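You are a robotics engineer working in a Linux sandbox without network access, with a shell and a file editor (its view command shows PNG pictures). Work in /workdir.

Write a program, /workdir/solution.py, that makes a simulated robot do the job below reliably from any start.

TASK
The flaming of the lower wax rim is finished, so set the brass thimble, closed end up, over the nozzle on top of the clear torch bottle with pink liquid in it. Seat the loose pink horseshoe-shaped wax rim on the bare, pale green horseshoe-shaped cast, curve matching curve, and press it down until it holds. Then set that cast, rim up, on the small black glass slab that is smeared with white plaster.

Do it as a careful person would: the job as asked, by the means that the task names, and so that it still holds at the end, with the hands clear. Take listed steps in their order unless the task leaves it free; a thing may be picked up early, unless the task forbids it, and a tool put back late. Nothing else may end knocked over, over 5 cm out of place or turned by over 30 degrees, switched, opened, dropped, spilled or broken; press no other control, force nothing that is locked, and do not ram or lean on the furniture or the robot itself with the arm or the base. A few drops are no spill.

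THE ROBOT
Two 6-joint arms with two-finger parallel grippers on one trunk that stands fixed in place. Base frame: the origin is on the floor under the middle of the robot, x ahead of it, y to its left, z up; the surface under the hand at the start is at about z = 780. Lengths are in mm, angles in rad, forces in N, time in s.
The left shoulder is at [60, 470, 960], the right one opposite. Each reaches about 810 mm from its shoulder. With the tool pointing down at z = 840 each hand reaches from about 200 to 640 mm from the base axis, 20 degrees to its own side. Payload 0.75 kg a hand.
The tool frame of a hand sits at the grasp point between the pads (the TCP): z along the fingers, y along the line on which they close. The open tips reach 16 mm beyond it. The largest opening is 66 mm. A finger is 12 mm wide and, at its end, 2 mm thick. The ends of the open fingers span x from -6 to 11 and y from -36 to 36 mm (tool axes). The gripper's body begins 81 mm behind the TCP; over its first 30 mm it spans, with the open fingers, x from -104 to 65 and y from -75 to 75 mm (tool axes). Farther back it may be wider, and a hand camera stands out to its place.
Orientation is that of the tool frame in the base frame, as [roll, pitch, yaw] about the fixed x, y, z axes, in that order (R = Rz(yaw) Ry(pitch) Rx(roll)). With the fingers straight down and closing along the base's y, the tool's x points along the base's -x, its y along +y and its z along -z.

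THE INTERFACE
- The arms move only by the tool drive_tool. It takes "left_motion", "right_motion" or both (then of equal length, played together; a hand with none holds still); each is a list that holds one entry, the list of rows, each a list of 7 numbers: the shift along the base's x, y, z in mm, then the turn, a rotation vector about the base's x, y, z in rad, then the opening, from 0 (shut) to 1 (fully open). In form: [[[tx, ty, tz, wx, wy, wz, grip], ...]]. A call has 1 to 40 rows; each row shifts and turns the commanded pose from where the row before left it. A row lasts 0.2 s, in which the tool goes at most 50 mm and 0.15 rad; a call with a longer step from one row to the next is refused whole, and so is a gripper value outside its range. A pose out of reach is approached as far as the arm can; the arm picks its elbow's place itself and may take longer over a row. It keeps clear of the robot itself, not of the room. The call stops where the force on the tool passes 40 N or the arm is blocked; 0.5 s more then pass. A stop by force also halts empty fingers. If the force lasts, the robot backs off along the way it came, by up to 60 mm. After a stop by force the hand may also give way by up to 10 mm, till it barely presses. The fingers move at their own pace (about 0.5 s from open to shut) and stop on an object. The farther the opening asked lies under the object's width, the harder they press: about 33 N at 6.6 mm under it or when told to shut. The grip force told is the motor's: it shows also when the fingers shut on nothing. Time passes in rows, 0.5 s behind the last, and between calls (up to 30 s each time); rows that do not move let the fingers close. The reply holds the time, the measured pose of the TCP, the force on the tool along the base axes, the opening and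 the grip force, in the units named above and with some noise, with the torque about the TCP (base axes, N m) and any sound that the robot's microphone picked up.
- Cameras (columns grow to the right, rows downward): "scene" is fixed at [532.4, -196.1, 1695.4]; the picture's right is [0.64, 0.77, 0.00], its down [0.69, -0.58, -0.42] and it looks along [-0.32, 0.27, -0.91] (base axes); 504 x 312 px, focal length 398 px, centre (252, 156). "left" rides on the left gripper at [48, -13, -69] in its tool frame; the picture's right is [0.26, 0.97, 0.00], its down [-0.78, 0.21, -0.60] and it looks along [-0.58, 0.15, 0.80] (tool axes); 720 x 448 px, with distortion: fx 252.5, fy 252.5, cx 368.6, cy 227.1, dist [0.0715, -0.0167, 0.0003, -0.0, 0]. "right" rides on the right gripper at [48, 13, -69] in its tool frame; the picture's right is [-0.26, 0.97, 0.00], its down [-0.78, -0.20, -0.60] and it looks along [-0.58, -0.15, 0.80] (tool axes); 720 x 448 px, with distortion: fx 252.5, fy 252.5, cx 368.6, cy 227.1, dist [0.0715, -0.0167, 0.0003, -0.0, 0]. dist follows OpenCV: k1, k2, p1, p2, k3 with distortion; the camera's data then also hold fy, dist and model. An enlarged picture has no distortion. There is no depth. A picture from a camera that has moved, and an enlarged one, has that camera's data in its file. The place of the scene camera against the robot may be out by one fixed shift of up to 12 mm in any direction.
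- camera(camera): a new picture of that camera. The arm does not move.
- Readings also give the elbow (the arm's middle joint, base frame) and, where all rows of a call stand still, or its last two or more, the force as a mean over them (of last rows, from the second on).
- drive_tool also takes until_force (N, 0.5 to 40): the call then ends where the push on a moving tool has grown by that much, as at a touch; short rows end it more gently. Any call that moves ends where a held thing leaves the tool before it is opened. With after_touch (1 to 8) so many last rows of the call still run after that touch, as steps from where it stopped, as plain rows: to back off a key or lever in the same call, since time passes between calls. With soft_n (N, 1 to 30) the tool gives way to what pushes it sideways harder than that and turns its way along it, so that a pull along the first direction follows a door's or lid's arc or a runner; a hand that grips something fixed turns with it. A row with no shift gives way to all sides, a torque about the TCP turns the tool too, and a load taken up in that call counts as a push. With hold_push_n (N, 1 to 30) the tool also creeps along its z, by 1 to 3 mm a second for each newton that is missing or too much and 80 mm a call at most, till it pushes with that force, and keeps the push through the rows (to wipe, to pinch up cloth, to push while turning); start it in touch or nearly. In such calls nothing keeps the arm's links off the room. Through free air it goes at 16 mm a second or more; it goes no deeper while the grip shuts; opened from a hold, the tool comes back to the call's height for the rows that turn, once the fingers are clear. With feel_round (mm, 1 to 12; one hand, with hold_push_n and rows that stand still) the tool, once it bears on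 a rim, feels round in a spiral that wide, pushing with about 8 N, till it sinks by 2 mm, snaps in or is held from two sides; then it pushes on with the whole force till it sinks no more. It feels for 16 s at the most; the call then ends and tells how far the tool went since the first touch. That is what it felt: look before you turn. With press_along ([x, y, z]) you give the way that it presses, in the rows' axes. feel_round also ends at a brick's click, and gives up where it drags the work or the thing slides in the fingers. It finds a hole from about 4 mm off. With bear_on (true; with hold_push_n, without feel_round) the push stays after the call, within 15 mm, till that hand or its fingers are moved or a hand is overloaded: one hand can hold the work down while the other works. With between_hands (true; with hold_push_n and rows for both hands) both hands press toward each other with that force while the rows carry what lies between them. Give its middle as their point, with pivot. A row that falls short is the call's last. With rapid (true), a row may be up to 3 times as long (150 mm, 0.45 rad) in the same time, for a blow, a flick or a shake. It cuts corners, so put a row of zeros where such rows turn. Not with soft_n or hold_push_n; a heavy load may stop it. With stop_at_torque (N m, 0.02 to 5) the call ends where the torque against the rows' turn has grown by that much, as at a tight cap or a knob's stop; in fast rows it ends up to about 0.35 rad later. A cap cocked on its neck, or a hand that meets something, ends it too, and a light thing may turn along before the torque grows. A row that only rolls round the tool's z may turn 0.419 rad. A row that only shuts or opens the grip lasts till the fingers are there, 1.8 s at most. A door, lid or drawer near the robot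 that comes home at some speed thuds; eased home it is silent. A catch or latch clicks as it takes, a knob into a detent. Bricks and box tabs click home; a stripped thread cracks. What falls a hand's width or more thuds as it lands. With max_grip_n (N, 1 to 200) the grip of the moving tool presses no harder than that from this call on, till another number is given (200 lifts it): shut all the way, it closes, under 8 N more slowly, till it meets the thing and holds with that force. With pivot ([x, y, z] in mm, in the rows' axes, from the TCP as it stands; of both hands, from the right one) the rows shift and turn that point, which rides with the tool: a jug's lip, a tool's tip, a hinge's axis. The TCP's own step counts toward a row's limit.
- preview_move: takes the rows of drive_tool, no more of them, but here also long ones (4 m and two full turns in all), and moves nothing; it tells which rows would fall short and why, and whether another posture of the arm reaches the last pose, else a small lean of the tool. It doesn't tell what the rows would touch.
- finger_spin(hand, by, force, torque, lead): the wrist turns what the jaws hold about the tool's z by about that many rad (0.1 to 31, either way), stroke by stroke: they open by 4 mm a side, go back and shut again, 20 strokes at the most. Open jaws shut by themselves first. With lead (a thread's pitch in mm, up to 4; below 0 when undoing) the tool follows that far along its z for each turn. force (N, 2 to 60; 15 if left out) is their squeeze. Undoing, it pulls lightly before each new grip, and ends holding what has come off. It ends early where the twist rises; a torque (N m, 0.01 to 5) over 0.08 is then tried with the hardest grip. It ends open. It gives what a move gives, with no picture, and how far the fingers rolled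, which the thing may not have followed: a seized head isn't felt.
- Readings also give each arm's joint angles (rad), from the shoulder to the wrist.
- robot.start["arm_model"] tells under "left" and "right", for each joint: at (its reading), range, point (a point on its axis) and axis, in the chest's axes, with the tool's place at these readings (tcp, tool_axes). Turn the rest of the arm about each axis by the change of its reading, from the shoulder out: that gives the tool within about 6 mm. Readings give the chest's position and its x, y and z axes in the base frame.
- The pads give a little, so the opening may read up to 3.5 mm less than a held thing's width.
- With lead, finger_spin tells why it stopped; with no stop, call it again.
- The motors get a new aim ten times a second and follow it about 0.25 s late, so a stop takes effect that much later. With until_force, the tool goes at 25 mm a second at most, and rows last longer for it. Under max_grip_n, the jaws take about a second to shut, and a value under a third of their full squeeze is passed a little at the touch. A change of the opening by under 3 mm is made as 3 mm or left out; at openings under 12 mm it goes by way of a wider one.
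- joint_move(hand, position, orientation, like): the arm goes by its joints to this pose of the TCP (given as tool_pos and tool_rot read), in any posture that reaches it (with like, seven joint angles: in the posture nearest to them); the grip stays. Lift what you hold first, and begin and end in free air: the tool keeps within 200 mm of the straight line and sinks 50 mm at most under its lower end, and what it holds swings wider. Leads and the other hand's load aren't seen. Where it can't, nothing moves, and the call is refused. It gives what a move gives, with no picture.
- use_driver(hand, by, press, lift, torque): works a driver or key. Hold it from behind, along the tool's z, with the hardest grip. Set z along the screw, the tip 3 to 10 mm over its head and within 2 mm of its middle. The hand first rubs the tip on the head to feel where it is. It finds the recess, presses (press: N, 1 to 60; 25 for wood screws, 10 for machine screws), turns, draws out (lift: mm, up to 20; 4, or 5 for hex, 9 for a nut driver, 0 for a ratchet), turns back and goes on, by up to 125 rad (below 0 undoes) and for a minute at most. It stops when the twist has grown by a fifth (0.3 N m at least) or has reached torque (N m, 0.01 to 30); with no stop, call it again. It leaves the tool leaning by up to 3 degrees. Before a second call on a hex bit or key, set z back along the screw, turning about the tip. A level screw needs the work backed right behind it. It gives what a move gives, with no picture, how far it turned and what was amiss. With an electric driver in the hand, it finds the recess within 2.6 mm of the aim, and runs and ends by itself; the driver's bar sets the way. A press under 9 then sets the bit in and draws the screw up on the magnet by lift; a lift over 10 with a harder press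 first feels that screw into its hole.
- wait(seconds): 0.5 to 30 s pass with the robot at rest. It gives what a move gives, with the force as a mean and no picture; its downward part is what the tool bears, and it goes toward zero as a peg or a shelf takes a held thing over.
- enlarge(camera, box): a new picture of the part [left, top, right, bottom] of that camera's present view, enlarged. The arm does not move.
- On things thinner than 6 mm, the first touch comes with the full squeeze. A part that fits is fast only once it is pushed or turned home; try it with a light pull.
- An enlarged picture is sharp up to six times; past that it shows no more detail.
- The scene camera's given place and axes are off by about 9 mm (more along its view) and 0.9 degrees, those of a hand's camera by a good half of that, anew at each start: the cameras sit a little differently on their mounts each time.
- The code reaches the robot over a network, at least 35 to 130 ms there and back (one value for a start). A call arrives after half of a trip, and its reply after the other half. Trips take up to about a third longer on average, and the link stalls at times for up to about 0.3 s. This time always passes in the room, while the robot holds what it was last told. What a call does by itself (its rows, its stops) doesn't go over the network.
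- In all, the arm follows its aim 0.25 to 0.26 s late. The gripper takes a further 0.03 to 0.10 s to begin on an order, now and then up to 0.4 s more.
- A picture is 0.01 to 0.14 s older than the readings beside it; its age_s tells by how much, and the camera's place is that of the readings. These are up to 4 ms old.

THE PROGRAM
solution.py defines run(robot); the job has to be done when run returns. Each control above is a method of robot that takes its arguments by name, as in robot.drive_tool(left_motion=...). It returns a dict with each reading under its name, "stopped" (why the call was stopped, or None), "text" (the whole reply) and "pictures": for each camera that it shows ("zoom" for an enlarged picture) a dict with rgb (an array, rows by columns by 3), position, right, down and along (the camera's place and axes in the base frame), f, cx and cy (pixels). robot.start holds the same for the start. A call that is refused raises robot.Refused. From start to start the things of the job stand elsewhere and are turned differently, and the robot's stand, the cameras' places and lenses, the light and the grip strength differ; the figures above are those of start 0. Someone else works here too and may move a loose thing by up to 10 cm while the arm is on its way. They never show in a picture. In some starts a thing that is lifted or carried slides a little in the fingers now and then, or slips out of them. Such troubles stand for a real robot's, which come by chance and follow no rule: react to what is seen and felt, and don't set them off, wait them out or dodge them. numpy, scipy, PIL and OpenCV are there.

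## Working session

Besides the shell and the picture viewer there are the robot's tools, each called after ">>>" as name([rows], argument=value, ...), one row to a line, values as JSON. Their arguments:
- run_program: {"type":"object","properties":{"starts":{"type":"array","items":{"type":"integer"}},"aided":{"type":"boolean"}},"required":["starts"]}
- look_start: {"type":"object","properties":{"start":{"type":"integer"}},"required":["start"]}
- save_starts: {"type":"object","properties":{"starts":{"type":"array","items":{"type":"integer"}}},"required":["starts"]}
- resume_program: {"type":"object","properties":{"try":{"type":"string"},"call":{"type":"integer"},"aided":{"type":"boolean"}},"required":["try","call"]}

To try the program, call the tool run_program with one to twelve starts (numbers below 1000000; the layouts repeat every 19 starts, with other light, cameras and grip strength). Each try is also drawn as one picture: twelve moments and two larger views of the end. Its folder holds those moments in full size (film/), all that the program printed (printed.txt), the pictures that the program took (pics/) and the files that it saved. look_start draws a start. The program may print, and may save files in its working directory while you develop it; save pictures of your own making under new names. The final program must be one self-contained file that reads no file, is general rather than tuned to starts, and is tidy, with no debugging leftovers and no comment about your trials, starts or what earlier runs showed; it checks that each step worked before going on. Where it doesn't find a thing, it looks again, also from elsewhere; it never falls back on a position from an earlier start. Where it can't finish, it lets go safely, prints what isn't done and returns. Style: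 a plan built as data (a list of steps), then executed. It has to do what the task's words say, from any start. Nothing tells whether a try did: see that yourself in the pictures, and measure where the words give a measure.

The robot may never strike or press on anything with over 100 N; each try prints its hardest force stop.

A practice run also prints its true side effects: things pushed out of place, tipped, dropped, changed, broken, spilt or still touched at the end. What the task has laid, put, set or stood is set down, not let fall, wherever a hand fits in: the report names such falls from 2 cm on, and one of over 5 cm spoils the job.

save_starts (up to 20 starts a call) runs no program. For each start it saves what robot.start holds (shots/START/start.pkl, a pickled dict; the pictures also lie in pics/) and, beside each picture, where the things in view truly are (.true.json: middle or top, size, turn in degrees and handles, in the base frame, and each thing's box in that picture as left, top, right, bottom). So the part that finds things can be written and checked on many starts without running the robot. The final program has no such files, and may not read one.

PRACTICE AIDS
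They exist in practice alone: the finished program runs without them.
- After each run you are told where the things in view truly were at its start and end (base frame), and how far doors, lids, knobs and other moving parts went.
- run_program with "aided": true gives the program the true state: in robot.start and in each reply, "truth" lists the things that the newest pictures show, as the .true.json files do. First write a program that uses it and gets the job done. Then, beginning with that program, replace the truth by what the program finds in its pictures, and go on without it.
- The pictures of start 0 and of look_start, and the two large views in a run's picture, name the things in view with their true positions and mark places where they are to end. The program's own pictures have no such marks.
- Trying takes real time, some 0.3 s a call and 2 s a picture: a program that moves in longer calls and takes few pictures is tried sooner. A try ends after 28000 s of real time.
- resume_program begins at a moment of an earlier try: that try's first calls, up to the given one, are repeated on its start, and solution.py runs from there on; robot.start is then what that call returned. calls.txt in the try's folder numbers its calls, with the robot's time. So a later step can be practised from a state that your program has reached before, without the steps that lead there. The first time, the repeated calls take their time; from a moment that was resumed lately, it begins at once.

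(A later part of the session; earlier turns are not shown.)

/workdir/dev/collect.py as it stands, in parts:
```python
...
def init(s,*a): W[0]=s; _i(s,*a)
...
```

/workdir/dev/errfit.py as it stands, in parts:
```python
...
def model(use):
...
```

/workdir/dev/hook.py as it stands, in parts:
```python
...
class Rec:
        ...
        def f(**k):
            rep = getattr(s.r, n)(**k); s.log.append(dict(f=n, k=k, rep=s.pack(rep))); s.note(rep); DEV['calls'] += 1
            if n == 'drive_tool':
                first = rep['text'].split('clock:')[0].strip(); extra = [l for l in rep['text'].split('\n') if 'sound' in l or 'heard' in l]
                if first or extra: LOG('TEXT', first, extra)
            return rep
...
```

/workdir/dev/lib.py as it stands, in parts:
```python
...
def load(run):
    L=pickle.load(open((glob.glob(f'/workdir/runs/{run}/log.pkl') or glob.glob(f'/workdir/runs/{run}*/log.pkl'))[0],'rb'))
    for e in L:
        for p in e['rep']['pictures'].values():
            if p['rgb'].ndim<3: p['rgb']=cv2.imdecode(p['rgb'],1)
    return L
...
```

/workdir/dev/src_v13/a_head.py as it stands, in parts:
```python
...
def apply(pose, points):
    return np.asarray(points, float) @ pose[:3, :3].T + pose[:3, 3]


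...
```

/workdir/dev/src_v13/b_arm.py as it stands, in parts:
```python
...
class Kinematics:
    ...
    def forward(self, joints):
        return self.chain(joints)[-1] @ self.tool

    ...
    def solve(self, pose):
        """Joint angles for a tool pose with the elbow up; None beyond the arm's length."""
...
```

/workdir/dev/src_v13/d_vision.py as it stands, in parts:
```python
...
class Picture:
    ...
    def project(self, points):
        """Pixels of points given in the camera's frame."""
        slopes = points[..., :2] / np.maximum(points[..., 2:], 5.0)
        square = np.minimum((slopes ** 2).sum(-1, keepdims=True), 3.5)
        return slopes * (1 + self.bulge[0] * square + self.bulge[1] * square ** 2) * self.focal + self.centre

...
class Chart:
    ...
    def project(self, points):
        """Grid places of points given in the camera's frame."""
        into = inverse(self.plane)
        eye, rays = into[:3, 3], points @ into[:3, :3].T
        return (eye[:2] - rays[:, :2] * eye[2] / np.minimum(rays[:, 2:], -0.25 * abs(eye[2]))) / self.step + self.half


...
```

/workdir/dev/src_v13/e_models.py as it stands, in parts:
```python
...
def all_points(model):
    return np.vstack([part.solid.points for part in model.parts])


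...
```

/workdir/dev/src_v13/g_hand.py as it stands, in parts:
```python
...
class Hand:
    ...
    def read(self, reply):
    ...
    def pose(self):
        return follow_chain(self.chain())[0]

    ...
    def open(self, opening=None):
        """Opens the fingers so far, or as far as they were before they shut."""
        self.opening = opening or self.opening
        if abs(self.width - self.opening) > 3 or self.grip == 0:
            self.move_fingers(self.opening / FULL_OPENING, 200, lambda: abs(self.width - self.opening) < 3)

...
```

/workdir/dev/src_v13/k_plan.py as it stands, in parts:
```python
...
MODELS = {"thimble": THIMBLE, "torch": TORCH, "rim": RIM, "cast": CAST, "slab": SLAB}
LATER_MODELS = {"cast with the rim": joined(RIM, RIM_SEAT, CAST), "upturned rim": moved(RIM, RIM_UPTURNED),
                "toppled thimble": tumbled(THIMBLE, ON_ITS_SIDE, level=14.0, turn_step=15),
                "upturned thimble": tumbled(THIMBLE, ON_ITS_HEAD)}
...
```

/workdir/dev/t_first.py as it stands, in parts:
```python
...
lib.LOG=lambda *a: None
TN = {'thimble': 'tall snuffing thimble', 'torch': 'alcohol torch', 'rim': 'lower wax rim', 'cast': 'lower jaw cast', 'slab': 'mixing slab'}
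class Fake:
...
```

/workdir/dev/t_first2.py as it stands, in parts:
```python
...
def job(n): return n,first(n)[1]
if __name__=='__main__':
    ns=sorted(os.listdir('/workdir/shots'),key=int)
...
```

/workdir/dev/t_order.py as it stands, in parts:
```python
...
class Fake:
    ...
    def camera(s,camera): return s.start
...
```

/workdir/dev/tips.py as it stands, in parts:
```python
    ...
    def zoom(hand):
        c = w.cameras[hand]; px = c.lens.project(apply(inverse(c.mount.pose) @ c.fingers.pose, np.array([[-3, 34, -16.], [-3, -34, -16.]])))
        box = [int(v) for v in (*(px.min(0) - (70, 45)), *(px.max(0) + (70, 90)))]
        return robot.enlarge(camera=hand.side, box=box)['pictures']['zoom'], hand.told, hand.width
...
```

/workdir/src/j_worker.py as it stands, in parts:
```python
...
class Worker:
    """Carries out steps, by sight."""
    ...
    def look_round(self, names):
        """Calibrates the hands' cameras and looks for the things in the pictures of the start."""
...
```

```bash
cd /workdir && cp dev/final_061.py solution.py; cut -c1-230 runs/063_start379/dev.txt | head -50; grep scene runs/063_start379/dev.txt | cut -c1-200 | tail -4
```

```text
[0] fingers left 0.95 230.08 2.22
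[0] fingers right 0.85 220.98 1.40
[0] candidate thimble right 0.53 0.94 [272.7  44.4]
[1] accept v001 thimble right merit 0.99 con 0.00 ag 0.99 len 205 sur 2.17 at [237.1  49.  797. ] yaw -7.0 tilt 0.0 TRUE [254.0, 46.0, 797.0] 32.0 0
[1] accept v002 thimble left merit 0.70 con 0.30 ag 0.84 len 38 sur 1.46 at [239.5  50.4 797. ] yaw -6.8 tilt 0.1 TRUE [254.0, 46.0, 797.0] 32.0 0
[1] reject v003 thimble scene merit 0.37 con 0.12 ag 0.37 len 194
[1] candidate torch scene 0.47 0.89 [ 436.3 -190.1]
[2] accept v004 torch scene merit 0.89 con 0.00 ag 0.89 len 809 sur 1.62 at [ 443.5 -183.7  843. ] yaw -0.7 tilt 0.1 TRUE [447.0, -186.0, 843.0] 89.0 0
[2] accept v005 torch left merit 0.95 con 0.34 ag 0.95 len 506 sur 2.56 at [ 436.7 -182.   843. ] yaw 1.3 tilt 0.2 TRUE [447.0, -186.0, 843.0] 89.0 0
[2] accept v006 torch right merit 0.86 con 0.00 ag 0.86 len 908 sur 2.45 at [ 439.5 -186.3  843. ] yaw 0.8 tilt 0.2 TRUE [447.0, -186.0, 843.0] 89.0 0
[2] candidate rim right 0.47 0.89 [341.6  21.5]
[3] accept v007 rim right merit 1.00 con 0.00 ag 1.00 len 247 sur 0.64 at [342.8  20.4 790.4] yaw -91.0 tilt 0.0 TRUE [344.0, 20.0, 790.0] -90.0 0
[3] accept v008 rim left merit 0.83 con 0.00 ag 0.83 len 469 sur 3.85 at [343.4  22.1 790.3] yaw -91.2 tilt 0.0 TRUE [344.0, 20.0, 790.0] -90.0 0
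[3] accept v009 rim scene merit 0.86 con 0.00 ag 0.86 len 640 sur 1.99 at [342.8  22.2 790.3] yaw -90.2 tilt 0.0 TRUE [344.0, 20.0, 790.0] -90.0 0
[3] candidate cast right 0.47 0.89 [285.2 137. ]
[4] accept v010 cast right merit 1.00 con 0.00 ag 1.00 len 446 sur 0.96 at [283.8 137.4 790.5] yaw 18.4 tilt 0.1 TRUE [284.0, 136.0, 791.0] 18.0 0
[4] accept v011 cast left merit 0.94 con 0.00 ag 0.94 len 373 sur 3.72 at [287.6 135.9 790.3] yaw 18.0 tilt 0.0 TRUE [284.0, 136.0, 791.0] 18.0 0
[4] accept v012 cast scene merit 0.69 con 0.46 ag 0.69 len 519 sur 1.25 at [287.8 135.9 790.3] yaw 18.0 tilt 0.0 TRUE [284.0, 136.0, 791.0] 18.0 0
[4] candidate slab left 0.58 0.99 [462.5  69.7]
[5] accept v013 slab left merit 0.97 con 0.00 ag 0.97 len 449 sur 1.33 at [463.4  70.8 782.5] yaw -0.6 tilt 0.0 TRUE [461.0, 71.0, 782.0] 1.0 0
[5] reject v014 slab right merit 0.00 con 0.00 ag 0.00 len 0
[5] accept v015 slab scene merit 0.98 con 0.00 ag 0.98 len 761 sur 2.92 at [464.   69.5 782.5] yaw -0.4 tilt 0.0 TRUE [461.0, 71.0, 782.0] 1.0 0
[5] grasp 0.99 ('right', 66.0, array([ -0.,  -0., -57.]))
[5] view thimble [0. 0. 0.] 214.95
[5] route left 1083.40 0 100.00 100.00
[6] follow left 10 [-179.6 -525.9  616.8   -6.6  -94.2 -807.7] [ -2.1  -5.3 -14.1  -1.3   2.8  -3.5] [ 1.8 -0.5  5.3]
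[6] route right 1062.17 0 100.00 48.36
[8] follow right 38 [  196.6   596.3  -354.8   -75.9  -261.2 -3362.6] [  4.1  19.3 -20.7  -4.2  16.7  -1.7] [-1.1  0.6 -4.6]
[9] accept v016 thimble right merit 1.00 con 0.00 ag 1.00 len 192 sur 1.80 at [256.9  47.1 797.1] yaw -7.6 tilt 0.0 TRUE [254.0, 46.0, 797.0] 32.0 0
[10] follow right 4 [   3.5   13.2   85.7   -4.3 -113.5  -11.4] [-0.2 -5.4 10.8 -1.  -2.5  5.8] [-0.2 -1.9 -0.1]
[11] accept v017 thimble right merit 1.00 con 0.00 ag 1.00 len 198 sur 0.81 at [256.9  47.5 797.1] yaw -6.9 tilt 0.0 TRUE [254.0, 46.0, 797.0] 32.0 0
[11] align [ 1.4 -1.6 -0.3  0.1  0.1 -1. ]
[12] follow right 4 [  1.1  40.6  31.9  -1.4 -74.3 -20.7] [ 0.8 -8.4 15.7 -1.2 -6.4 -3.2] [-0.8 -2.   0.2]
[13] accept v018 thimble right merit 1.00 con 0.00 ag 1.00 len 205 sur 0.74 at [257.   47.8 797.1] yaw -6.4 tilt 0.0 TRUE [254.0, 46.0, 797.0] 32.0 0
[13] align [ 1.7 -1.5 -0.1  0.1 -0.  -0.3]
[14] width 28.40 25.90
[15] follow right 3 [ -0.4 -24.7 -19.7   1.3  54.5   0.5] [-0.6 10.   1.   1.3 -0.8  0.3] [-0.3 -1.5 -5.8]
[16] accept v019 thimble right merit 1.00 con 0.00 ag 1.00 len 117 sur 0.25 at [257.3  45.  816.6] yaw -6.6 tilt 1.0 rel [ 3.3 -0.  23.5] miss [ 0.1  0.1  0.1 -0.3  0.1  0.2] TRUE [254.0, 43.0, 817.0] 32.0 1
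[16] view torch [ 21.2 -21.2   0. ] 1417.47
[16] route right 963.08 -0.74 19.30 29.29
[18] follow right 35 [-636.6 -387.6  142.9    0.8  218.5 2377.4] [-3.2 -2.9  0.2  6.  -9.7 -1.1] [1.6 0.7 1.3]
[19] accept v020 thimble right merit 1.00 con 0.00 ag 1.00 len 116 sur 1.91 at [ 469.1 -206.   977.9] yaw -179.4 tilt 2.5 rel [ 3.3 -0.  23.3] miss [ 0.1  0.1  0.4 -0.9  1.8  0. ] TRUE [469.0, -204.0, 978.0] -141.0 1
[19] accept v021 torch right merit 0.98 con 0.00 ag 0.98 len 1111 sur 2.51 at [ 444.7 -187.2  842.8] yaw -0.1 tilt 0.1 TRUE [447.0, -186.0, 843.0] 89.0 0
[20] follow right 4 [ 57.6   1.7  45.9   1.5 -11.6  65.6] [ 2.4 -3.2  6.3 -0.  -5.1  3.9] [-1.1  0.6 -0.3]
[21] accept v022 thimble right merit 1.00 con 0.00 ag 1.00 len 116 sur 0.99 at [ 443.9 -187.   963.9] yaw 179.9 tilt 0.3 rel [ 3.4  0.2 23.3] miss [ 0.3 -0.1  0.3 -0.9  1.8 -0.1] TRUE [446.0, -185.0, 963.0] -141.0 1
[21] accept v023 torch right merit 1.00 con 0.00 ag 1.00 len 676 sur 0.62 at [ 444.7 -187.3  842.8] yaw -0.2 tilt 0.1 TRUE [447.0, -186.0, 843.0] 89.0 0
[21] align [-0.8 -1.  -0.4 -0.1  0.4  0.1]
[22] follow right 2 [ -4.5  12.3  33.4   5.  -42.4  -2.1] [-1.7 -4.6 -1.8  3.3  3.5 -0.3] [-0.1 -0.3  2.7]
[23] accept v024 thimble right merit 1.00 con 0.00 ag 1.00 len 117 sur 0.76 at [ 444.9 -187.7  948. ] yaw 179.7 tilt 0.3 rel [ 3.4  0.2 23.3] miss [ 0.2 -0.1  0.3 -0.9  2.  -0.1] TRUE [447.0, -186.0, 948.0] -142.0 1
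[23] accept v025 torch right merit 1.00 con 0.00 ag 1.00 len 632 sur 0.64 at [ 444.7 -187.3  842.8] yaw -0.4 tilt 0.1 TRUE [447.0, -186.0, 843.0] 89.0 0
[4] accept v012 cast scene merit 0.69 con 0.46 ag 0.69 len 519 sur 1.25 at [287.8 135.9 790.3] yaw 18.0 tilt 0.0 TRUE [284.0, 136.0, 791.0] 18.0 0
[5] accept v015 slab scene merit 0.98 con 0.00 ag 0.98 len 761 sur 2.92 at [464.   69.5 782.5] yaw -0.4 tilt 0.0 TRUE [461.0, 71.0, 782.0] 1.0 0
[90] accept v070 thimble scene merit 0.97 con 0.00 ag 0.97 len 165 sur 0.61 at [ 444.9 -189.4  926.1] yaw 179.5 tilt 0.7 rel [ -0.6  -0.9 129.3] miss [ 0.5  0.5  0.3  0.9 -0.5  0.1] TRUE [446.0, -187.
[91] accept v071 cast with the rim scene merit 0.95 con 0.00 ag 0.95 len 625 sur 2.53 at [451.5  52.4 795.6] yaw 60.1 tilt 2.1 rel [-12.3 -15.9   5.6] miss [-0.   1.  -0.3  2.3  0.1  0.3] TRUE [449.0,
```

>>> save_starts(starts=[379])

```text
shots/379: start.pkl, pics/000_scene.true.json, pics/000_right.true.json, pics/000_left.true.json
```

```bash
cd /workdir && cat runs/062_start379/pics/001_zoom.json; echo; cat runs/062_start379/pics/026_zoom.json; echo; cat runs/062_start379/pics/000_right.json; echo; cat dev/lib.py; cat dev/again.py | head -60
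```

```text
{"position": [223.2, -92.8, 1129.1], "right": [0.2549, 0.9669, -0.0131], "down": [0.7787, -0.1972, 0.5956], "along": [0.5733, -0.162, -0.8032], "f": 1635.9, "cx": -519.6, "cy": 1331.7, "age_s": 0.115}
{"position": [446.1, -266.9, 1054.8], "right": [-0.302, 0.9498, -0.082], "down": [0.7252, 0.2846, 0.627], "along": [0.6188, 0.1299, -0.7747], "f": 427.5, "cx": 335.4, "cy": 345.5, "age_s": 0.102}
{"position": [223.2, -92.9, 1129.1], "right": [0.2551, 0.9669, -0.0131], "down": [0.7787, -0.1974, 0.5956], "along": [0.5732, -0.1621, -0.8032], "f": 252.5, "cx": 368.6, "cy": 227.1, "fy": 252.5, "dist": [0.0715, -0.0167, 0.0003, -0.0, 0], "model": "radial", "age_s": 0.109}
import glob,pickle,sys,time,json
exec(''.join(open(f).read() for f in sorted(glob.glob('/workdir/src/[a-y]*.py'))))
np.set_printoptions(precision=2,suppress=True,linewidth=220)
def load(run):
    L=pickle.load(open((glob.glob(f'/workdir/runs/{run}/log.pkl') or glob.glob(f'/workdir/runs/{run}*/log.pkl'))[0],'rb'))
    for e in L:
        for p in e['rep']['pictures'].values():
            if p['rgb'].ndim<3: p['rgb']=cv2.imdecode(p['rgb'],1)
    return L
def rpose(s,h): return frame(s[h+'_tool_pos'],Rotation.from_euler('xyz',s[h+'_tool_rot']).as_matrix())
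def sheet(ims,cols,size,out='/workdir/dev/m.png'):
    o=[]
    for m in ims:
        m=np.clip(m,0,255).astype('u1'); m=m if m.ndim==3 else np.dstack([m]*3)
        s=min(size[0]/m.shape[1],size[1]/m.shape[0]); m=cv2.resize(m,(int(m.shape[1]*s),int(m.shape[0]*s)),interpolation=cv2.INTER_AREA)
        o.append(np.pad(m[...,::-1],((0,size[1]-m.shape[0]),(0,size[0]-m.shape[1]),(0,0))))
    while len(o)%cols: o.append(o[0]*0)
    cv2.imwrite(out,np.vstack([np.hstack(o[r:r+cols]) for r in range(0,len(o),cols)]))
STARTS=[1,3,4,7,8,12,14,16]
"""replays a run's logged replies through a source tree: again.py RUN [srcdir]"""
import sys,glob,pickle,cv2,os,numpy as np
run=sys.argv[1]; src=sys.argv[2] if len(sys.argv)>2 else '/workdir/src'
code=''.join(open(f).read() for f in sorted(glob.glob(src+'/[a-y]*.py')))+open('/workdir/dev/hook.py').read()
L=pickle.load(open(f'/workdir/runs/{run}/log.pkl','rb'))
def unpack(rep): return {**rep,'pictures':{c:{**p,'rgb':cv2.imdecode(p['rgb'],1)} for c,p in rep['pictures'].items()}}
class End(BaseException): pass
class Fake:
    class Refused(Exception): pass
    start=unpack(L[0]['rep']); n=0
    def __getattr__(s,f):
        def call(**k):
            s.n+=1
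            if s.n>=len(L) or L[s.n]['f']!=f or L[s.n]['k'].get('camera')!=k.get('camera'): raise End(f'{s.n}: {f} {k.get("camera")}')
            return unpack(L[s.n]['rep'])
        return call
os.makedirs('/tmp/again',exist_ok=True); os.chdir('/tmp/again'); os.system('rm -f *'); G={}; exec(code,G)
try: G['plain_run'](G['Rec'](Fake()))
except End as e: print('diverged at',e)
```

```bash
cd /workdir && cat > dev/again3.py <<'E'
"""replays a clean run from its pictures: again3.py RUN START [srcdir]"""
import sys,glob,pickle,cv2,os,json,numpy as np
from scipy.spatial.transform import Rotation
run,st=sys.argv[1:3]; src=sys.argv[3] if len(sys.argv)>3 else '/workdir/src'
code=''.join(open(f).read() for f in sorted(glob.glob(src+'/[a-y]*.py')))+open('/workdir/dev/hook.py').read()
D=f'/workdir/runs/{run}'
def pic(f): return {**json.load(open(f[:-3]+'json')),'rgb':cv2.imread(f)[...,::-1].copy()}
start=pickle.load(open(f'/workdir/shots/{st}/start.pkl','rb'))
for c in ('left','right','scene'): start['pictures'][c]={**start['pictures'][c],**pic(f'{D}/pics/000_{c}.png')}
files=[f for f in sorted(glob.glob(D+'/pics/*.png')) if '/000_' not in f]
calls=[l.split()[-1] for l in open(D+'/calls.txt')]
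class End(BaseException): pass
os.makedirs('/tmp/again',exist_ok=True); os.chdir('/tmp/again'); os.system('rm -f *'); G={}; exec(code,G)
HANDS={}; init=G['Hand'].__init__
def init2(s,*a): init(s,*a); HANDS[s.side]=s; s.m0=G['inverse'](s.told)@G['told_place'](start['pictures'][s.side])
G['Hand'].__init__=init2
follow=G['Hand'].follow
def follow2(s,path,*a): s.goal=path[-1]; follow(s,path,*a)
G['Hand'].follow=follow2
class Fake:
    class Refused(Exception): pass
    n=0; k=0
    def __init__(s): s.start=start; s.rep=dict(start)
    def __getattr__(s,f):
        def call(**k):
            if f=='drive_tool':
                side='left' if 'left_motion' in k else 'right'; h=HANDS[side]; T=h.kinematics.forward(getattr(h,'goal',h.joints))
                P=G['told_place'](json.load(open(files[s.k][:-3]+'json')))@G['inverse'](h.m0)
                if np.linalg.norm((P-T)[:3,3])<60: T=P
                grip=k[side+'_motion'][0][-1][-1]
                s.rep={**s.rep,side+'_tool_pos':list(T[:3,3]),side+'_tool_rot':list(Rotation.from_matrix(T[:3,:3]).as_euler('xyz')),side+'_joint angles':list(np.insert(h.kinematics.solve(T),2,0)),
                       side+'_grip_width':66*grip if grip else h.load[0]-0.6,side+'_finger_force':0 if grip else h.load[1],'stopped':None,'text':'','pictures':{}}
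                return s.rep
            fn=files[s.k]; s.k+=1; name=fn.split('_')[-1][:-4]; G['LOG']('PIC',os.path.basename(fn),k)
            if name!=('zoom' if f=='enlarge' else k['camera']): raise End(f'{fn} {f} {k}')
            return {**s.rep,'pictures':{name:pic(fn)}}
        return call
try: G['plain_run'](G['Rec'](Fake()))
except End as e: print('diverged at',e)
E
python3 dev/again3.py 062_start379 379; cut -c1-200 /tmp/again/dev.txt | grep -v "follow\|route\|align" | head -80
```

```text
the torch is not where it was
the torch is not where it was
the torch is not where it was
diverged at /workdir/runs/062_start379/pics/056_zoom.png camera {'camera': 'left'}
[0] fingers left 0.95 230.08 2.22
[0] fingers right 0.85 220.98 1.40
[0] candidate thimble right 0.53 0.94 [272.7  44.4]
[0] PIC 001_zoom.png {'camera': 'right', 'box': [471, 12, 550, 85]}
[1] accept v001 thimble right merit 0.99 con 0.00 ag 0.99 len 205 sur 2.17 at [237.1  49.  797. ] yaw -7.1 tilt 0.0
[1] accept v002 thimble left merit 0.87 con 0.30 ag 0.87 len 48 sur 2.29 at [246.7  51.7 797. ] yaw -7.8 tilt 0.0
[1] accept v003 thimble scene merit 0.52 con 0.12 ag 0.52 len 197 sur 3.66 at [237.7  68.9 797. ] yaw -5.6 tilt 0.1
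[1] candidate torch scene 0.46 0.89 [ 453.3 -214.9]
[1] PIC 002_zoom.png {'camera': 'scene', 'box': [287, 89, 324, 124]}
[2] accept v004 torch scene merit 0.89 con 0.00 ag 0.89 len 807 sur 3.90 at [ 454.  -202.3  843. ] yaw -0.0 tilt 0.4
[2] reject v005 torch left merit 0.58 con 0.23 ag 0.58 len 439
[2] reject v006 torch right merit 0.57 con 0.38 ag 0.57 len 911
[2] candidate rim right 0.47 0.89 [326.7  65.8]
[2] PIC 003_zoom.png {'camera': 'right', 'box': [442, 101, 522, 174]}
[3] accept v007 rim right merit 1.00 con 0.00 ag 1.00 len 235 sur 3.50 at [323.2  49.9 790.4] yaw -89.0 tilt 0.1
[3] accept v008 rim left merit 0.85 con 0.61 ag 0.85 len 491 sur 2.79 at [330.1  43.9 790.4] yaw -92.3 tilt 0.1
[3] reject v009 rim scene merit 0.85 con 0.25 ag 0.85 len 650
[3] candidate cast right 0.48 0.89 [274.9 161.1]
[3] PIC 005_zoom.png {'camera': 'right', 'box': [541, 0, 652, 102]}
[4] accept v010 cast right merit 1.00 con 0.00 ag 1.00 len 448 sur 1.14 at [273.9 157.8 790.5] yaw 16.9 tilt 0.1
[4] accept v011 cast left merit 0.96 con 0.00 ag 0.96 len 362 sur 2.47 at [280.5 156.  790.6] yaw 15.9 tilt 0.1
[4] reject v012 cast scene merit 0.46 con 0.24 ag 0.46 len 432
[4] candidate slab left 0.58 0.98 [451.8  85.1]
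[4] PIC 006_zoom.png {'camera': 'left', 'box': [226, 117, 317, 218]}
[5] accept v013 slab left merit 0.98 con 0.00 ag 0.98 len 442 sur 1.62 at [455.3  83.2 782.5] yaw -3.0 tilt 0.0
[5] reject v014 slab right merit 0.00 con 0.00 ag 0.00 len 0
[5] reject v015 slab scene merit 0.98 con 0.68 ag 0.98 len 758
[5] grasp 1.53 ('right', 66.0, array([ -0.1,   0.1, -57. ]))
[5] view thimble [0. 0. 0.] 215.33
[8] PIC 012_zoom.png {'camera': 'right', 'box': [314, 83, 425, 209]}
[9] accept v016 thimble right merit 1.00 con 0.53 ag 1.00 len 189 sur 3.70 at [246.   58.9 797.1] yaw -6.3 tilt 0.2
[10] PIC 014_zoom.png {'camera': 'right', 'box': [285, 93, 430, 257]}
[11] accept v017 thimble right merit 1.00 con 0.00 ag 1.00 len 198 sur 2.31 at [245.4  56.  797.2] yaw -5.7 tilt 0.1
[12] PIC 016_zoom.png {'camera': 'right', 'box': [270, 102, 450, 305]}
[13] accept v018 thimble right merit 1.00 con 0.00 ag 1.00 len 206 sur 1.41 at [245.1  54.9 797.2] yaw -5.8 tilt 0.1
[14] PIC 019_zoom.png {'camera': 'right', 'box': [273, 106, 451, 308]}
[15] accept v019 thimble right merit 1.00 con 0.00 ag 1.00 len 206 sur 0.97 at [244.9  54.6 797.2] yaw -5.3 tilt 0.1
[16] width 28.40 26
[17] PIC 022_zoom.png {'camera': 'right', 'box': [292, 94, 442, 264]}
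[18] accept v020 thimble right merit 0.97 con 0.73 ag 0.97 len 124 sur 6.35 at [242.4  51.4 815.1] yaw -5.4 tilt 3.7 rel [ 0.8 -1.  30.6] miss [-2.6 -0.3 17.1  2.3 -2.9  0.4]
[18] view torch [21.2 21.2  0. ] 1411.81
[19] PIC 026_zoom.png {'camera': 'right', 'box': [303, 16, 469, 286]}
[20] accept v021 thimble right merit 1.00 con 0.00 ag 1.00 len 121 sur 1.50 at [ 490.  -249.3  975.7] yaw -179.4 tilt 2.8 rel [ 1.5 -0.7 29.7] miss [-1.8 -0.2 18.   1.6 -2.6  0.4]
[20] reject v022 torch right merit 0.04 con 0.00 ag 0.04 len 1088
[20] TROUBLE the torch is not where it was
[20] PIC 027_left.png {'camera': 'left'}
[21] PIC 028_right.png {'camera': 'right'}
[22] PIC 029_scene.png {'camera': 'scene'}
[23] candidate torch scene 0.37 0.92 [ 465.7 -231.5]
[23] PIC 030_zoom.png {'camera': 'scene', 'box': [287, 89, 324, 123]}
[24] accept v023 torch scene merit 0.99 con 0.00 ag 0.99 len 810 sur 3.35 at [ 465.2 -231.3  843. ] yaw 0.4 tilt 0.5
[24] reject v024 torch left merit 0.00 con 0.00 ag 0.00 len 0
[24] reject v025 torch right merit 0.13 con 0.16 ag 0.13 len 1158
[24] view torch [21.2 21.2  0. ] 1418.91
[25] PIC 032_zoom.png {'camera': 'right', 'box': [301, 30, 471, 286]}
[26] accept v026 thimble right merit 1.00 con 0.00 ag 1.00 len 119 sur 0.89 at [ 487.3 -251.3  973.3] yaw -179.9 tilt 4.5 rel [ 1.7 -0.7 29.3] miss [-1.6 -0.2 18.4  1.3 -2.2  0.4]
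[26] reject v027 torch right merit 0.05 con 0.00 ag 0.05 len 1067
[26] TROUBLE the torch is not where it was
[26] PIC 033_left.png {'camera': 'left'}
[27] PIC 034_right.png {'camera': 'right'}
[28] PIC 035_scene.png {'camera': 'scene'}
[29] candidate torch right 0.51 0.93 [ 442. -177.]
[29] PIC 036_zoom.png {'camera': 'right', 'box': [404, 6, 599, 161]}
[30] accept v028 torch right merit 0.98 con 0.00 ag 0.98 len 982 sur 1.68 at [ 441.5 -176.8  842.9] yaw 0.0 tilt 0.2
[30] reject v029 torch left merit 0.00 con 0.00 ag 0.00 len 0
[30] reject v030 torch scene merit 0.90 con 0.15 ag 0.90 len 1124
[30] view torch [21.2 21.2  0. ] 1413.87
[31] PIC 038_zoom.png {'camera': 'right', 'box': [301, 32, 471, 286]}
[32] accept v031 thimble right merit 1.00 con 0.00 ag 1.00 len 119 sur 0.65 at [ 464.1 -198.1  974.1] yaw 179.6 tilt 5.0 rel [ 1.9 -0.6 29. ] miss [-1.5 -0.2 18.7  1.2 -2.1  0.3]
[32] accept v032 torch right merit 0.97 con 0.00 ag 0.97 len 1096 sur 1.87 at [ 440.6 -176.3  842.8] yaw 0.3 tilt 0.2
[33] PIC 040_zoom.png {'camera': 'right', 'box': [300, 56, 434, 287]}
[34] accept v033 thimble right merit 1.00 con 0.00 ag 1.00 len 120 sur 0.70 at [ 442.  -175.3  961.9] yaw -179.7 tilt 5.0 rel [ 1.9 -0.6 28.8] miss [-1.5 -0.2 18.9  1.  -1.8  0.3]
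[34] accept v034 torch right merit 1.00 con 0.00 ag 1.00 len 687 sur 1.58 at [ 440.2 -176.4  842.8] yaw 0.5 tilt 0.2
[35] PIC 043_zoom.png {'camera': 'right', 'box': [297, 55, 437, 289]}
[36] accept v035 thimble right merit 1.00 con 0.00 ag 1.00 len 121 sur 0.59 at [ 441.  -175.6  941.7] yaw -179.1 tilt 4.5 rel [ 1.8 -0.6 28.7] miss [-1.5 -0.2 19.   0.9 -1.5  0.2]
[36] accept v036 torch right merit 1.00 con 0.00 ag 1.00 len 598 sur 1.58 at [ 440.  -176.1  842.8] yaw 0.5 tilt 0.2
[37] PIC 046_zoom.png {'camera': 'right', 'box': [287, 53, 443, 292]}
[38] accept v037 thimble right merit 1.00 con 0.00 ag 1.00 len 120 sur 3.70 at [ 442.1 -174.6  922.6] yaw -178.8 tilt 4.7 rel [ 1.7 -0.6 29. ] miss [-1.6 -0.2 18.7  1.1 -2.3  0.3]
[38] accept v038 torch right merit 0.99 con 0.00 ag 0.99 len 580 sur 1.97 at [ 439.8 -176.   842.8] yaw 0.2 tilt 0.2
[39] PIC 050_zoom.png {'camera': 'right', 'box': [302, 50, 433, 286]}
```

>>> save_starts(starts=[300,301,302,303,304,305,306,307,308,309,310,311,312,313,314,315,316,317,318,319])

```text
shots/300: start.pkl, pics/000_scene.true.json, pics/000_right.true.json, pics/000_left.true.json
shots/301: start.pkl, pics/000_scene.true.json, pics/000_right.true.json, pics/000_left.true.json
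shots/302: start.pkl, pics/000_scene.true.json, pics/000_right.true.json, pics/000_left.true.json
shots/303: start.pkl, pics/000_scene.true.json, pics/000_right.true.json, pics/000_left.true.json
shots/304: start.pkl, pics/000_scene.true.json, pics/000_right.true.json, pics/000_left.true.json
shots/305: start.pkl, pics/000_scene.true.json, pics/000_right.true.json, pics/000_left.true.json
shots/306: start.pkl, pics/000_scene.true.json, pics/000_right.true.json, pics/000_left.true.json
shots/307: start.pkl, pics/000_scene.true.json, pics/000_right.true.json, pics/000_left.true.json
shots/308: start.pkl, pics/000_scene.true.json, pics/000_right.true.json, pics/000_left.true.json
shots/309: start.pkl, pics/000_scene.true.json, pics/000_right.true.json, pics/000_left.true.json
shots/310: start.pkl, pics/000_scene.true.json, pics/000_right.true.json, pics/000_left.true.json
shots/311: start.pkl, pics/000_scene.true.json, pics/000_right.true.json, pics/000_left.true.json
shots/312: start.pkl, pics/000_scene.true.json, pics/000_right.true.json, pics/000_left.true.json
shots/313: start.pkl, pics/000_scene.true.json, pics/000_right.true.json, pics/000_left.true.json
shots/314: start.pkl, pics/000_scene.true.json, pics/000_right.true.json, pics/000_left.true.json
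shots/315: start.pkl, pics/000_scene.true.json, pics/000_right.true.json, pics/000_left.true.json
shots/316: start.pkl, pics/000_scene.true.json, pics/000_right.true.json, pics/000_left.true.json
shots/317: start.pkl, pics/000_scene.true.json, pics/000_right.true.json, pics/000_left.true.json
shots/318: start.pkl, pics/000_scene.true.json, pics/000_right.true.json, pics/000_left.true.json
shots/319: start.pkl, pics/000_scene.true.json, pics/000_right.true.json, pics/000_left.true.json
```

>>> save_starts(starts=[320,321,322,323,324,325,326,327,328,329,330,331,332,333,334,335,336,337,338,339])

```text
shots/320: start.pkl, pics/000_scene.true.json, pics/000_right.true.json, pics/000_left.true.json
shots/321: start.pkl, pics/000_scene.true.json, pics/000_right.true.json, pics/000_left.true.json
shots/322: start.pkl, pics/000_scene.true.json, pics/000_right.true.json, pics/000_left.true.json
shots/323: start.pkl, pics/000_scene.true.json, pics/000_right.true.json, pics/000_left.true.json
shots/324: start.pkl, pics/000_scene.true.json, pics/000_right.true.json, pics/000_left.true.json
shots/325: start.pkl, pics/000_scene.true.json, pics/000_right.true.json, pics/000_left.true.json
shots/326: start.pkl, pics/000_scene.true.json, pics/000_right.true.json, pics/000_left.true.json
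shots/327: start.pkl, pics/000_scene.true.json, pics/000_right.true.json, pics/000_left.true.json
shots/328: start.pkl, pics/000_scene.true.json, pics/000_right.true.json, pics/000_left.true.json
shots/329: start.pkl, pics/000_scene.true.json, pics/000_right.true.json, pics/000_left.true.json
shots/330: start.pkl, pics/000_scene.true.json, pics/000_right.true.json, pics/000_left.true.json
shots/331: start.pkl, pics/000_scene.true.json, pics/000_right.true.json, pics/000_left.true.json
shots/332: start.pkl, pics/000_scene.true.json, pics/000_right.true.json, pics/000_left.true.json
shots/333: start.pkl, pics/000_scene.true.json, pics/000_right.true.json, pics/000_left.true.json
shots/334: start.pkl, pics/000_scene.true.json, pics/000_right.true.json, pics/000_left.true.json
shots/335: start.pkl, pics/000_scene.true.json, pics/000_right.true.json, pics/000_left.true.json
shots/336: start.pkl, pics/000_scene.true.json, pics/000_right.true.json, pics/000_left.true.json
shots/337: start.pkl, pics/000_scene.true.json, pics/000_right.true.json, pics/000_left.true.json
shots/338: start.pkl, pics/000_scene.true.json, pics/000_right.true.json, pics/000_left.true.json
shots/339: start.pkl, pics/000_scene.true.json, pics/000_right.true.json, pics/000_left.true.json
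```

>>> save_starts(starts=[340,341,342,343,344,345,346,347,348,349,350,351,352,353,354,355,356,357,358,359])

```text
shots/340: start.pkl, pics/000_scene.true.json, pics/000_right.true.json, pics/000_left.true.json
shots/341: start.pkl, pics/000_scene.true.json, pics/000_right.true.json, pics/000_left.true.json
shots/342: start.pkl, pics/000_scene.true.json, pics/000_right.true.json, pics/000_left.true.json
shots/343: start.pkl, pics/000_scene.true.json, pics/000_right.true.json, pics/000_left.true.json
shots/344: start.pkl, pics/000_scene.true.json, pics/000_right.true.json, pics/000_left.true.json
shots/345: start.pkl, pics/000_scene.true.json, pics/000_right.true.json, pics/000_left.true.json
shots/346: start.pkl, pics/000_scene.true.json, pics/000_right.true.json, pics/000_left.true.json
shots/347: start.pkl, pics/000_scene.true.json, pics/000_right.true.json, pics/000_left.true.json
shots/348: start.pkl, pics/000_scene.true.json, pics/000_right.true.json, pics/000_left.true.json
shots/349: start.pkl, pics/000_scene.true.json, pics/000_right.true.json, pics/000_left.true.json
shots/350: start.pkl, pics/000_scene.true.json, pics/000_right.true.json, pics/000_left.true.json
shots/351: start.pkl, pics/000_scene.true.json, pics/000_right.true.json, pics/000_left.true.json
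shots/352: start.pkl, pics/000_scene.true.json, pics/000_right.true.json, pics/000_left.true.json
shots/353: start.pkl, pics/000_scene.true.json, pics/000_right.true.json, pics/000_left.true.json
shots/354: start.pkl, pics/000_scene.true.json, pics/000_right.true.json, pics/000_left.true.json
shots/355: start.pkl, pics/000_scene.true.json, pics/000_right.true.json, pics/000_left.true.json
shots/356: start.pkl, pics/000_scene.true.json, pics/000_right.true.json, pics/000_left.true.json
shots/357: start.pkl, pics/000_scene.true.json, pics/000_right.true.json, pics/000_left.true.json
shots/358: start.pkl, pics/000_scene.true.json, pics/000_right.true.json, pics/000_left.true.json
shots/359: start.pkl, pics/000_scene.true.json, pics/000_right.true.json, pics/000_left.true.json
```

>>> save_starts(starts=[360,361,362,363,364,365,366,367,368,369,370,371,372,373,374,375,376,377,378,380])

```text
shots/360: start.pkl, pics/000_scene.true.json, pics/000_right.true.json, pics/000_left.true.json
shots/361: start.pkl, pics/000_scene.true.json, pics/000_right.true.json, pics/000_left.true.json
shots/362: start.pkl, pics/000_scene.true.json, pics/000_right.true.json, pics/000_left.true.json
shots/363: start.pkl, pics/000_scene.true.json, pics/000_right.true.json, pics/000_left.true.json
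shots/364: start.pkl, pics/000_scene.true.json, pics/000_right.true.json, pics/000_left.true.json
shots/365: start.pkl, pics/000_scene.true.json, pics/000_right.true.json, pics/000_left.true.json
shots/366: start.pkl, pics/000_scene.true.json, pics/000_right.true.json, pics/000_left.true.json
shots/367: start.pkl, pics/000_scene.true.json, pics/000_right.true.json, pics/000_left.true.json
shots/368: start.pkl, pics/000_scene.true.json, pics/000_right.true.json, pics/000_left.true.json
shots/369: start.pkl, pics/000_scene.true.json, pics/000_right.true.json, pics/000_left.true.json
shots/370: start.pkl, pics/000_scene.true.json, pics/000_right.true.json, pics/000_left.true.json
shots/371: start.pkl, pics/000_scene.true.json, pics/000_right.true.json, pics/000_left.true.json
shots/372: start.pkl, pics/000_scene.true.json, pics/000_right.true.json, pics/000_left.true.json
shots/373: start.pkl, pics/000_scene.true.json, pics/000_right.true.json, pics/000_left.true.json
shots/374: start.pkl, pics/000_scene.true.json, pics/000_right.true.json, pics/000_left.true.json
shots/375: start.pkl, pics/000_scene.true.json, pics/000_right.true.json, pics/000_left.true.json
shots/376: start.pkl, pics/000_scene.true.json, pics/000_right.true.json, pics/000_left.true.json
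shots/377: start.pkl, pics/000_scene.true.json, pics/000_right.true.json, pics/000_left.true.json
shots/378: start.pkl, pics/000_scene.true.json, pics/000_right.true.json, pics/000_left.true.json
shots/380: start.pkl, pics/000_scene.true.json, pics/000_right.true.json, pics/000_left.true.json
```

>>> save_starts(starts=[381,382,383])

```text
shots/381: start.pkl, pics/000_scene.true.json, pics/000_right.true.json, pics/000_left.true.json
shots/382: start.pkl, pics/000_scene.true.json, pics/000_right.true.json, pics/000_left.true.json
shots/383: start.pkl, pics/000_scene.true.json, pics/000_right.true.json, pics/000_left.true.json
```

```bash
cd /workdir && nproc; head -c 900 shots/379/pics/000_scene.true.json; echo; ls runs | grep -E "start3[0-9][0-9]$" | cut -c1-3 | sort | uniq -c; grep -n "def spot" -A 22 src/h_bench.py; grep -n "def search" -A 20 src/h_bench.py
```

```text
2
{"time_s": 0.0, "things": [{"name": "tall snuffing thimble", "centre": [254.0, 46.0, 797.0], "size": [30.0, 29.0, 34.0], "yaw": 32.0, "tilt": 0, "foot_top_z": [780.0, 814.0], "box": [226, 166, 236, 176]}, {"name": "torch head", "centre": [447.0, -186.0, 916.0], "size": [34.0, 33.0, 44.0], "yaw": 89.0, "tilt": 0, "foot_top_z": [894.0, 939.0], "box": [305, 98, 317, 111]}, {"name": "lower jaw cast", "centre": [284.0, 136.0, 791.0], "size": [72.0, 70.0, 21.0], "yaw": 18.0, "tilt": 0, "foot_top_z": [780.0, 801.0], "box": [189, 151, 213, 174]}, {"name": "mixing slab", "centre": [461.0, 71.0, 782.0], "size": [125.0, 95.0, 5.0], "yaw": 1.0, "tilt": 0, "foot_top_z": [780.0, 785.0], "box": [208, 85, 238, 125]}, {"name": "alcohol torch", "centre": [447.0, -186.0, 843.0], "size": [54.0, 53.0, 126.0], "yaw": 89.0, "tilt": 0, "foot_top_z": [780.0, 906.0], "box": [295, 97, 318, 116]}, {"name": "lower w
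     12 045
     12 053
     12 054
     12 055
     12 056
      2 060
     12 061
     12 062
      1 063
193:    def spot(self, shot, thing, reach=15.0, least=FAIR, may_have_moved=True):
194-        """Looks for a thing about where it was, and takes a good find into the survey."""
195-        find = self.refit(shot, thing, reach)
196-        if find.merit < least:
197-            LOG('reject', thing, shot, find)
198-            return False
199-        surprise = self.survey.surprise(shot.chain, thing.chain(), find.fit)
200-        if surprise > 5:
201-            if not may_have_moved or find.merit < self.GOOD:
202-                LOG('reject', thing, shot, find)
203-                return False
204-            thing.place = find.place
205-        self.survey.add(shot.chain, thing.chain(), find.fit)
206-        LOG('accept', thing, shot, find, surprise)
207-        return True
208-
209-    def scan(self, shot, thing, hints):
210-        """How well a picture shows a thing at the likeliest places on the bench, and at some hinted ones."""
211-        eye, model = follow_chain(shot.chain)[0], thing.model
212-        turns = [UP * math.radians(angle) for angle in range(0, 360, model.turn_step or 360)]
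213-        plane = inverse(eye) @ frame((400, 0, TABLE + min(model.level, 40)))
214-        places = patches(shot.picture, shot.camera.blocked(shot.picture, 1.2), model, plane,
215-                         lambda points: on_bench(apply(eye, points), 0.0), 4)
228:    def search(self, shots, things, hints):
229-        """Looks all over some pictures for any of the things; a find counts once an enlarged picture bears it out."""
230-        finds = [(min(find.contrast, 0.6) * find.merit ** 2, find, shot, thing)
231-                 for thing in things for shot in shots for find in self.scan(shot, thing, hints)]
232-        for score, find, shot, thing in sorted(finds, key=lambda entry: -entry[0])[:3 * len(things)]:
233-            thing.place = find.place
234-            LOG("candidate", thing.name, shot.camera.name, score, find.merit, find.place.pose[:2, 3])
235-            if score > 0.13 and self.spot(shot.camera.close_up([thing], 20.0), thing, least=self.GOOD):
236-                for other in shots:
237-                    if other is not shot:
238-                        self.spot(other, thing, 45.0, may_have_moved=False)
239-                return True
240-            thing.place = None
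241-        return False
```

```bash
cd /workdir && cat > dev/t_cross.py <<'E'
"""replays look_round on stored pictures: t_cross.py SRC OUT"""
import os; os.environ['OMP_NUM_THREADS']=os.environ['OPENBLAS_NUM_THREADS']='1'
import sys,glob,pickle,cv2,json,numpy as np
from multiprocessing import Pool
cv2.setNumThreads(1)
exec(''.join(open(f).read() for f in sorted(glob.glob(sys.argv[1]+'/[a-y]*.py'))))
TN={'thimble':'tall snuffing thimble','torch':'alcohol torch','rim':'lower wax rim','cast':'lower jaw cast','slab':'mixing slab'}
def pic(f): return {**json.load(open(f[:-3]+'json')),'rgb':cv2.imread(f)[...,::-1].copy()}
def one(D):
    global LOG
    st=D.split('start')[1]; start=pickle.load(open(f'/workdir/shots/{st}/start.pkl','rb'))
    for c in ('left','right','scene'): start['pictures'][c]={**start['pictures'][c],**pic(f'{D}/pics/000_{c}.png')}
    true={c:{t['name']:t for t in json.load(open(f'/workdir/shots/{st}/pics/000_{c}.true.json'))['things']} for c in start['pictures']}
    allt={k:v for c in true for k,v in true[c].items()}
    n=0
    for l in open(D+'/calls.txt'):
        if 'enlarge' not in l: break
        n+=1
    zooms=[pic(f) for f in sorted(glob.glob(D+'/pics/*zoom.png'))[:n]]
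    class Fake:
        class Refused(Exception): pass
        def enlarge(s,camera,box):
            w=start['pictures'][camera]; K=np.array([[w['f'],0,w['cx']-.5],[0,w.get('fy',w['f']),w['cy']-.5],[0,0,1]]); d=np.array(w.get('dist',[0]*5),float)
            c=cv2.undistortPoints(np.array([[[(box[0]+box[2])/2,(box[1]+box[3])/2]]]),K,d)[0,0]
            for z in zooms:
                if np.linalg.norm(np.subtract(z['position'],w['position']))<3:
                    u=(c*z['f']+[z['cx'],z['cy']])/z['rgb'].shape[1::-1]
                    if np.abs(u-.5).max()<.2: return {'pictures':{'zoom':z}}
            H,W=w['rgb'].shape[:2]; f=w['f']*min(W/(box[2]-box[0]),H/(box[3]-box[1])); N=np.array([[f,0,W/2-c[0]*f],[0,f,H/2-c[1]*f],[0,0,1]])
            m=cv2.initUndistortRectifyMap(K,d,None,N,(W,H),cv2.CV_32FC1)
            return {'pictures':{'zoom':dict(rgb=cv2.remap(w['rgb'],*m,cv2.INTER_CUBIC),f=f,cx=N[0,2]+.5,cy=N[1,2]+.5)}}
    rb=Fake(); rb.start=start; rows=[]
    def LOG(*a):
        if a[0] in('accept','reject') and a[2] in w.first_shots and a[3].fit:
            thing,shot,find=a[1:4]; T=true[shot.camera.name].get(TN[thing.name]); e=-1
            if T:
                X=all_points(thing.model) if thing.name not in('torch','slab') else thing.model.parts[-1].solid.points
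                if thing.name=='slab': X=np.array([(x,y,5) for x in(-62,62) for y in(-47,47)])
                u=np.clip(shot.picture.project(apply(find.fit.pose,X)),0,shot.picture.size); b=np.array(T['box'])
                e=np.linalg.norm((u.min(0)+u.max(0))/2-(b[:2]+b[2:])/2)*find.fit.pose[2,3]/shot.picture.focal[0]
            rows.append((st,a[0],thing.name,shot.camera.name,find.merit,find.contrast,find.fit.length,a[4] if len(a)>4 else -1,e))
    w=Worker(rb,{**MODELS,**LATER_MODELS}); w.park=lambda h:1/0
    try: w.look_round(MODELS)
    except ZeroDivisionError: return st,rows,{}
    return st,rows,{n:(np.linalg.norm(w.things[n].pose[:2,3]-allt[TN[n]]['centre'][:2]) if w.things[n].place and TN[n] in allt else np.nan) for n in MODELS}
if __name__=='__main__':
    Ds=[d for r in ('045','053','054','055','056','061','062') for d in sorted(glob.glob(f'/workdir/runs/{r}_start3??'))]
    if len(sys.argv)>3: Ds=[d for d in Ds if d[-3:] in sys.argv[3:]]
    R=Pool(2).map(one,Ds,1); pickle.dump(R,open(sys.argv[2],'wb'))
    if len(sys.argv)>3:
        for st,rows,err in R: print(st,{k:round(v,1) for k,v in err.items()}); [print('  ',*[round(x,2) if isinstance(x,float) else x for x in r[1:]]) for r in rows]
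E
time python3 dev/t_cross.py dev/src_v13 /tmp/x.pkl 379 380
```

```text
379 {'thimble': np.float64(23.3), 'torch': np.float64(39.5), 'rim': np.float64(20.2), 'cast': np.float64(19.8), 'slab': np.float64(13.5)}
   accept thimble left 0.87 0.3 47.8 2.29 5.78
   accept thimble scene 0.52 0.12 196.92 3.66 66.15
   reject torch left 0.58 0.23 438.63 -1 5.19
   reject torch right 0.57 0.38 910.95 -1 6.67
   accept rim left 0.85 0.61 491.3 2.79 0.51
   reject rim scene 0.85 0.25 649.79 -1 2.19
   accept cast left 0.96 0.0 362.31 2.47 0.6
   reject cast scene 0.46 0.24 432.24 -1 3.0
   reject slab right 0.0 0.0 0.0 -1 66.8
   reject slab scene 0.98 0.68 757.56 -1 3.2
380 {'thimble': np.float64(3.5), 'torch': np.float64(2.9), 'rim': np.float64(3.0), 'cast': np.float64(2.4), 'slab': np.float64(2.2)}
   reject thimble left 0.0 0.0 0.0 -1 3.51
   accept thimble scene 1.0 0.0 190.23 1.51 1.01
   reject torch left 0.0 0.0 232.58 -1 48.4
   accept torch right 0.64 0.49 899.27 3.31 3.21
   accept rim left 0.82 0.52 497.74 1.17 0.5
   accept rim scene 0.85 0.0 676.24 3.1 2.56
   accept cast left 0.96 0.0 359.59 1.05 0.7
   accept cast scene 0.71 0.6 488.83 4.85 3.61
   accept slab left 0.97 0.0 701.07 1.86 8.22
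   reject slab right 0.05 0.02 198.01 -1 46.29
real	0m13.566s
user	0m25.431s
sys	0m0.174s
```

```bash
cd /workdir && time python3 dev/t_cross.py dev/src_v13 /tmp/c13.pkl
cat > dev/t_cross2.py <<'E'
import pickle,sys,numpy as np
for f in sys.argv[1:]:
    R=pickle.load(open(f,'rb')); rows=[r for _,rs,_ in R for r in rs if r[1]=='accept']
    E=np.array([[e.get(n,np.nan) for n in('thimble','torch','rim','cast','slab')] for _,_,e in R])
    print(f,len(R),'accepted',len(rows),'unfound',np.isnan(E).sum(0),'median',np.nanmedian(E,0).round(1),'p95',np.nanpercentile(E,95,0).round(1),'max',np.nanmax(E,0).round(1))
    print(' worst',[(R[k][0],round(float(np.nanmax(E[k])))) for k in np.argsort(-np.nan_to_num(E).max(1))[:8]])
    for lo,hi in((.45,.55),(.55,.68),(.68,.85),(.85,1.1)):
        s=[r for r in rows if lo<=r[4]<hi]; print(' merit',lo,hi,len(s),'false',sum(r[8]>22 or r[8]<0 for r in s))
    for r in rows:
        if r[8]>22 or r[8]<0: print('   ',*[round(float(x),2) if not isinstance(x,str) else x for x in r])
E
python3 dev/t_cross2.py /tmp/c13.pkl
```

```text
multiprocessing.pool.RemoteTraceback: 
"""
Traceback (most recent call last):
  File "/workdir/dev/t_cross.py", line 43, in one
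    try: w.look_round(MODELS)
         ~~~~~~~~~~~~^^^^^^^^
  File "<string>", line 1237, in look_round
  File "<string>", line 1078, in search
  File "<string>", line 1037, in spot
  File "/workdir/dev/t_cross.py", line 39, in LOG
    u=np.clip(shot.picture.project(apply(find.fit.pose,X)),0,shot.picture.size); b=np.array(T['box'])
                                                                                            ~^^^^^^^
KeyError: 'box'
"""

The above exception was the direct cause of the following exception:

Traceback (most recent call last):
  File "/workdir/dev/t_cross.py", line 49, in <module>
    R=Pool(2).map(one,Ds,1); pickle.dump(R,open(sys.argv[2],'wb'))
KeyError: 'box'

real	5m46.092s
user	11m7.241s
sys	0m0.961s
Traceback (most recent call last):
  File "/workdir/dev/t_cross2.py", line 3, in <module>
    R=pickle.load(open(f,'rb')); rows=[r for _,rs,_ in R for r in rs if r[1]=='accept']
                  ~~~~^^^^^^^^
FileNotFoundError: [Errno 2] No such file or directory: '/tmp/c13.pkl'
```

```bash
cd /workdir && sed -i "s/            if T:$/            if T and 'box' in T:/" dev/t_cross.py && time python3 dev/t_cross.py dev/src_v13 /tmp/c13.pkl; python3 dev/t_cross2.py /tmp/c13.pkl
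```

```text
Still running in the background as job /tmp/bash_jobs.1000/f1d57d73e5e0 (pid 13038).
```

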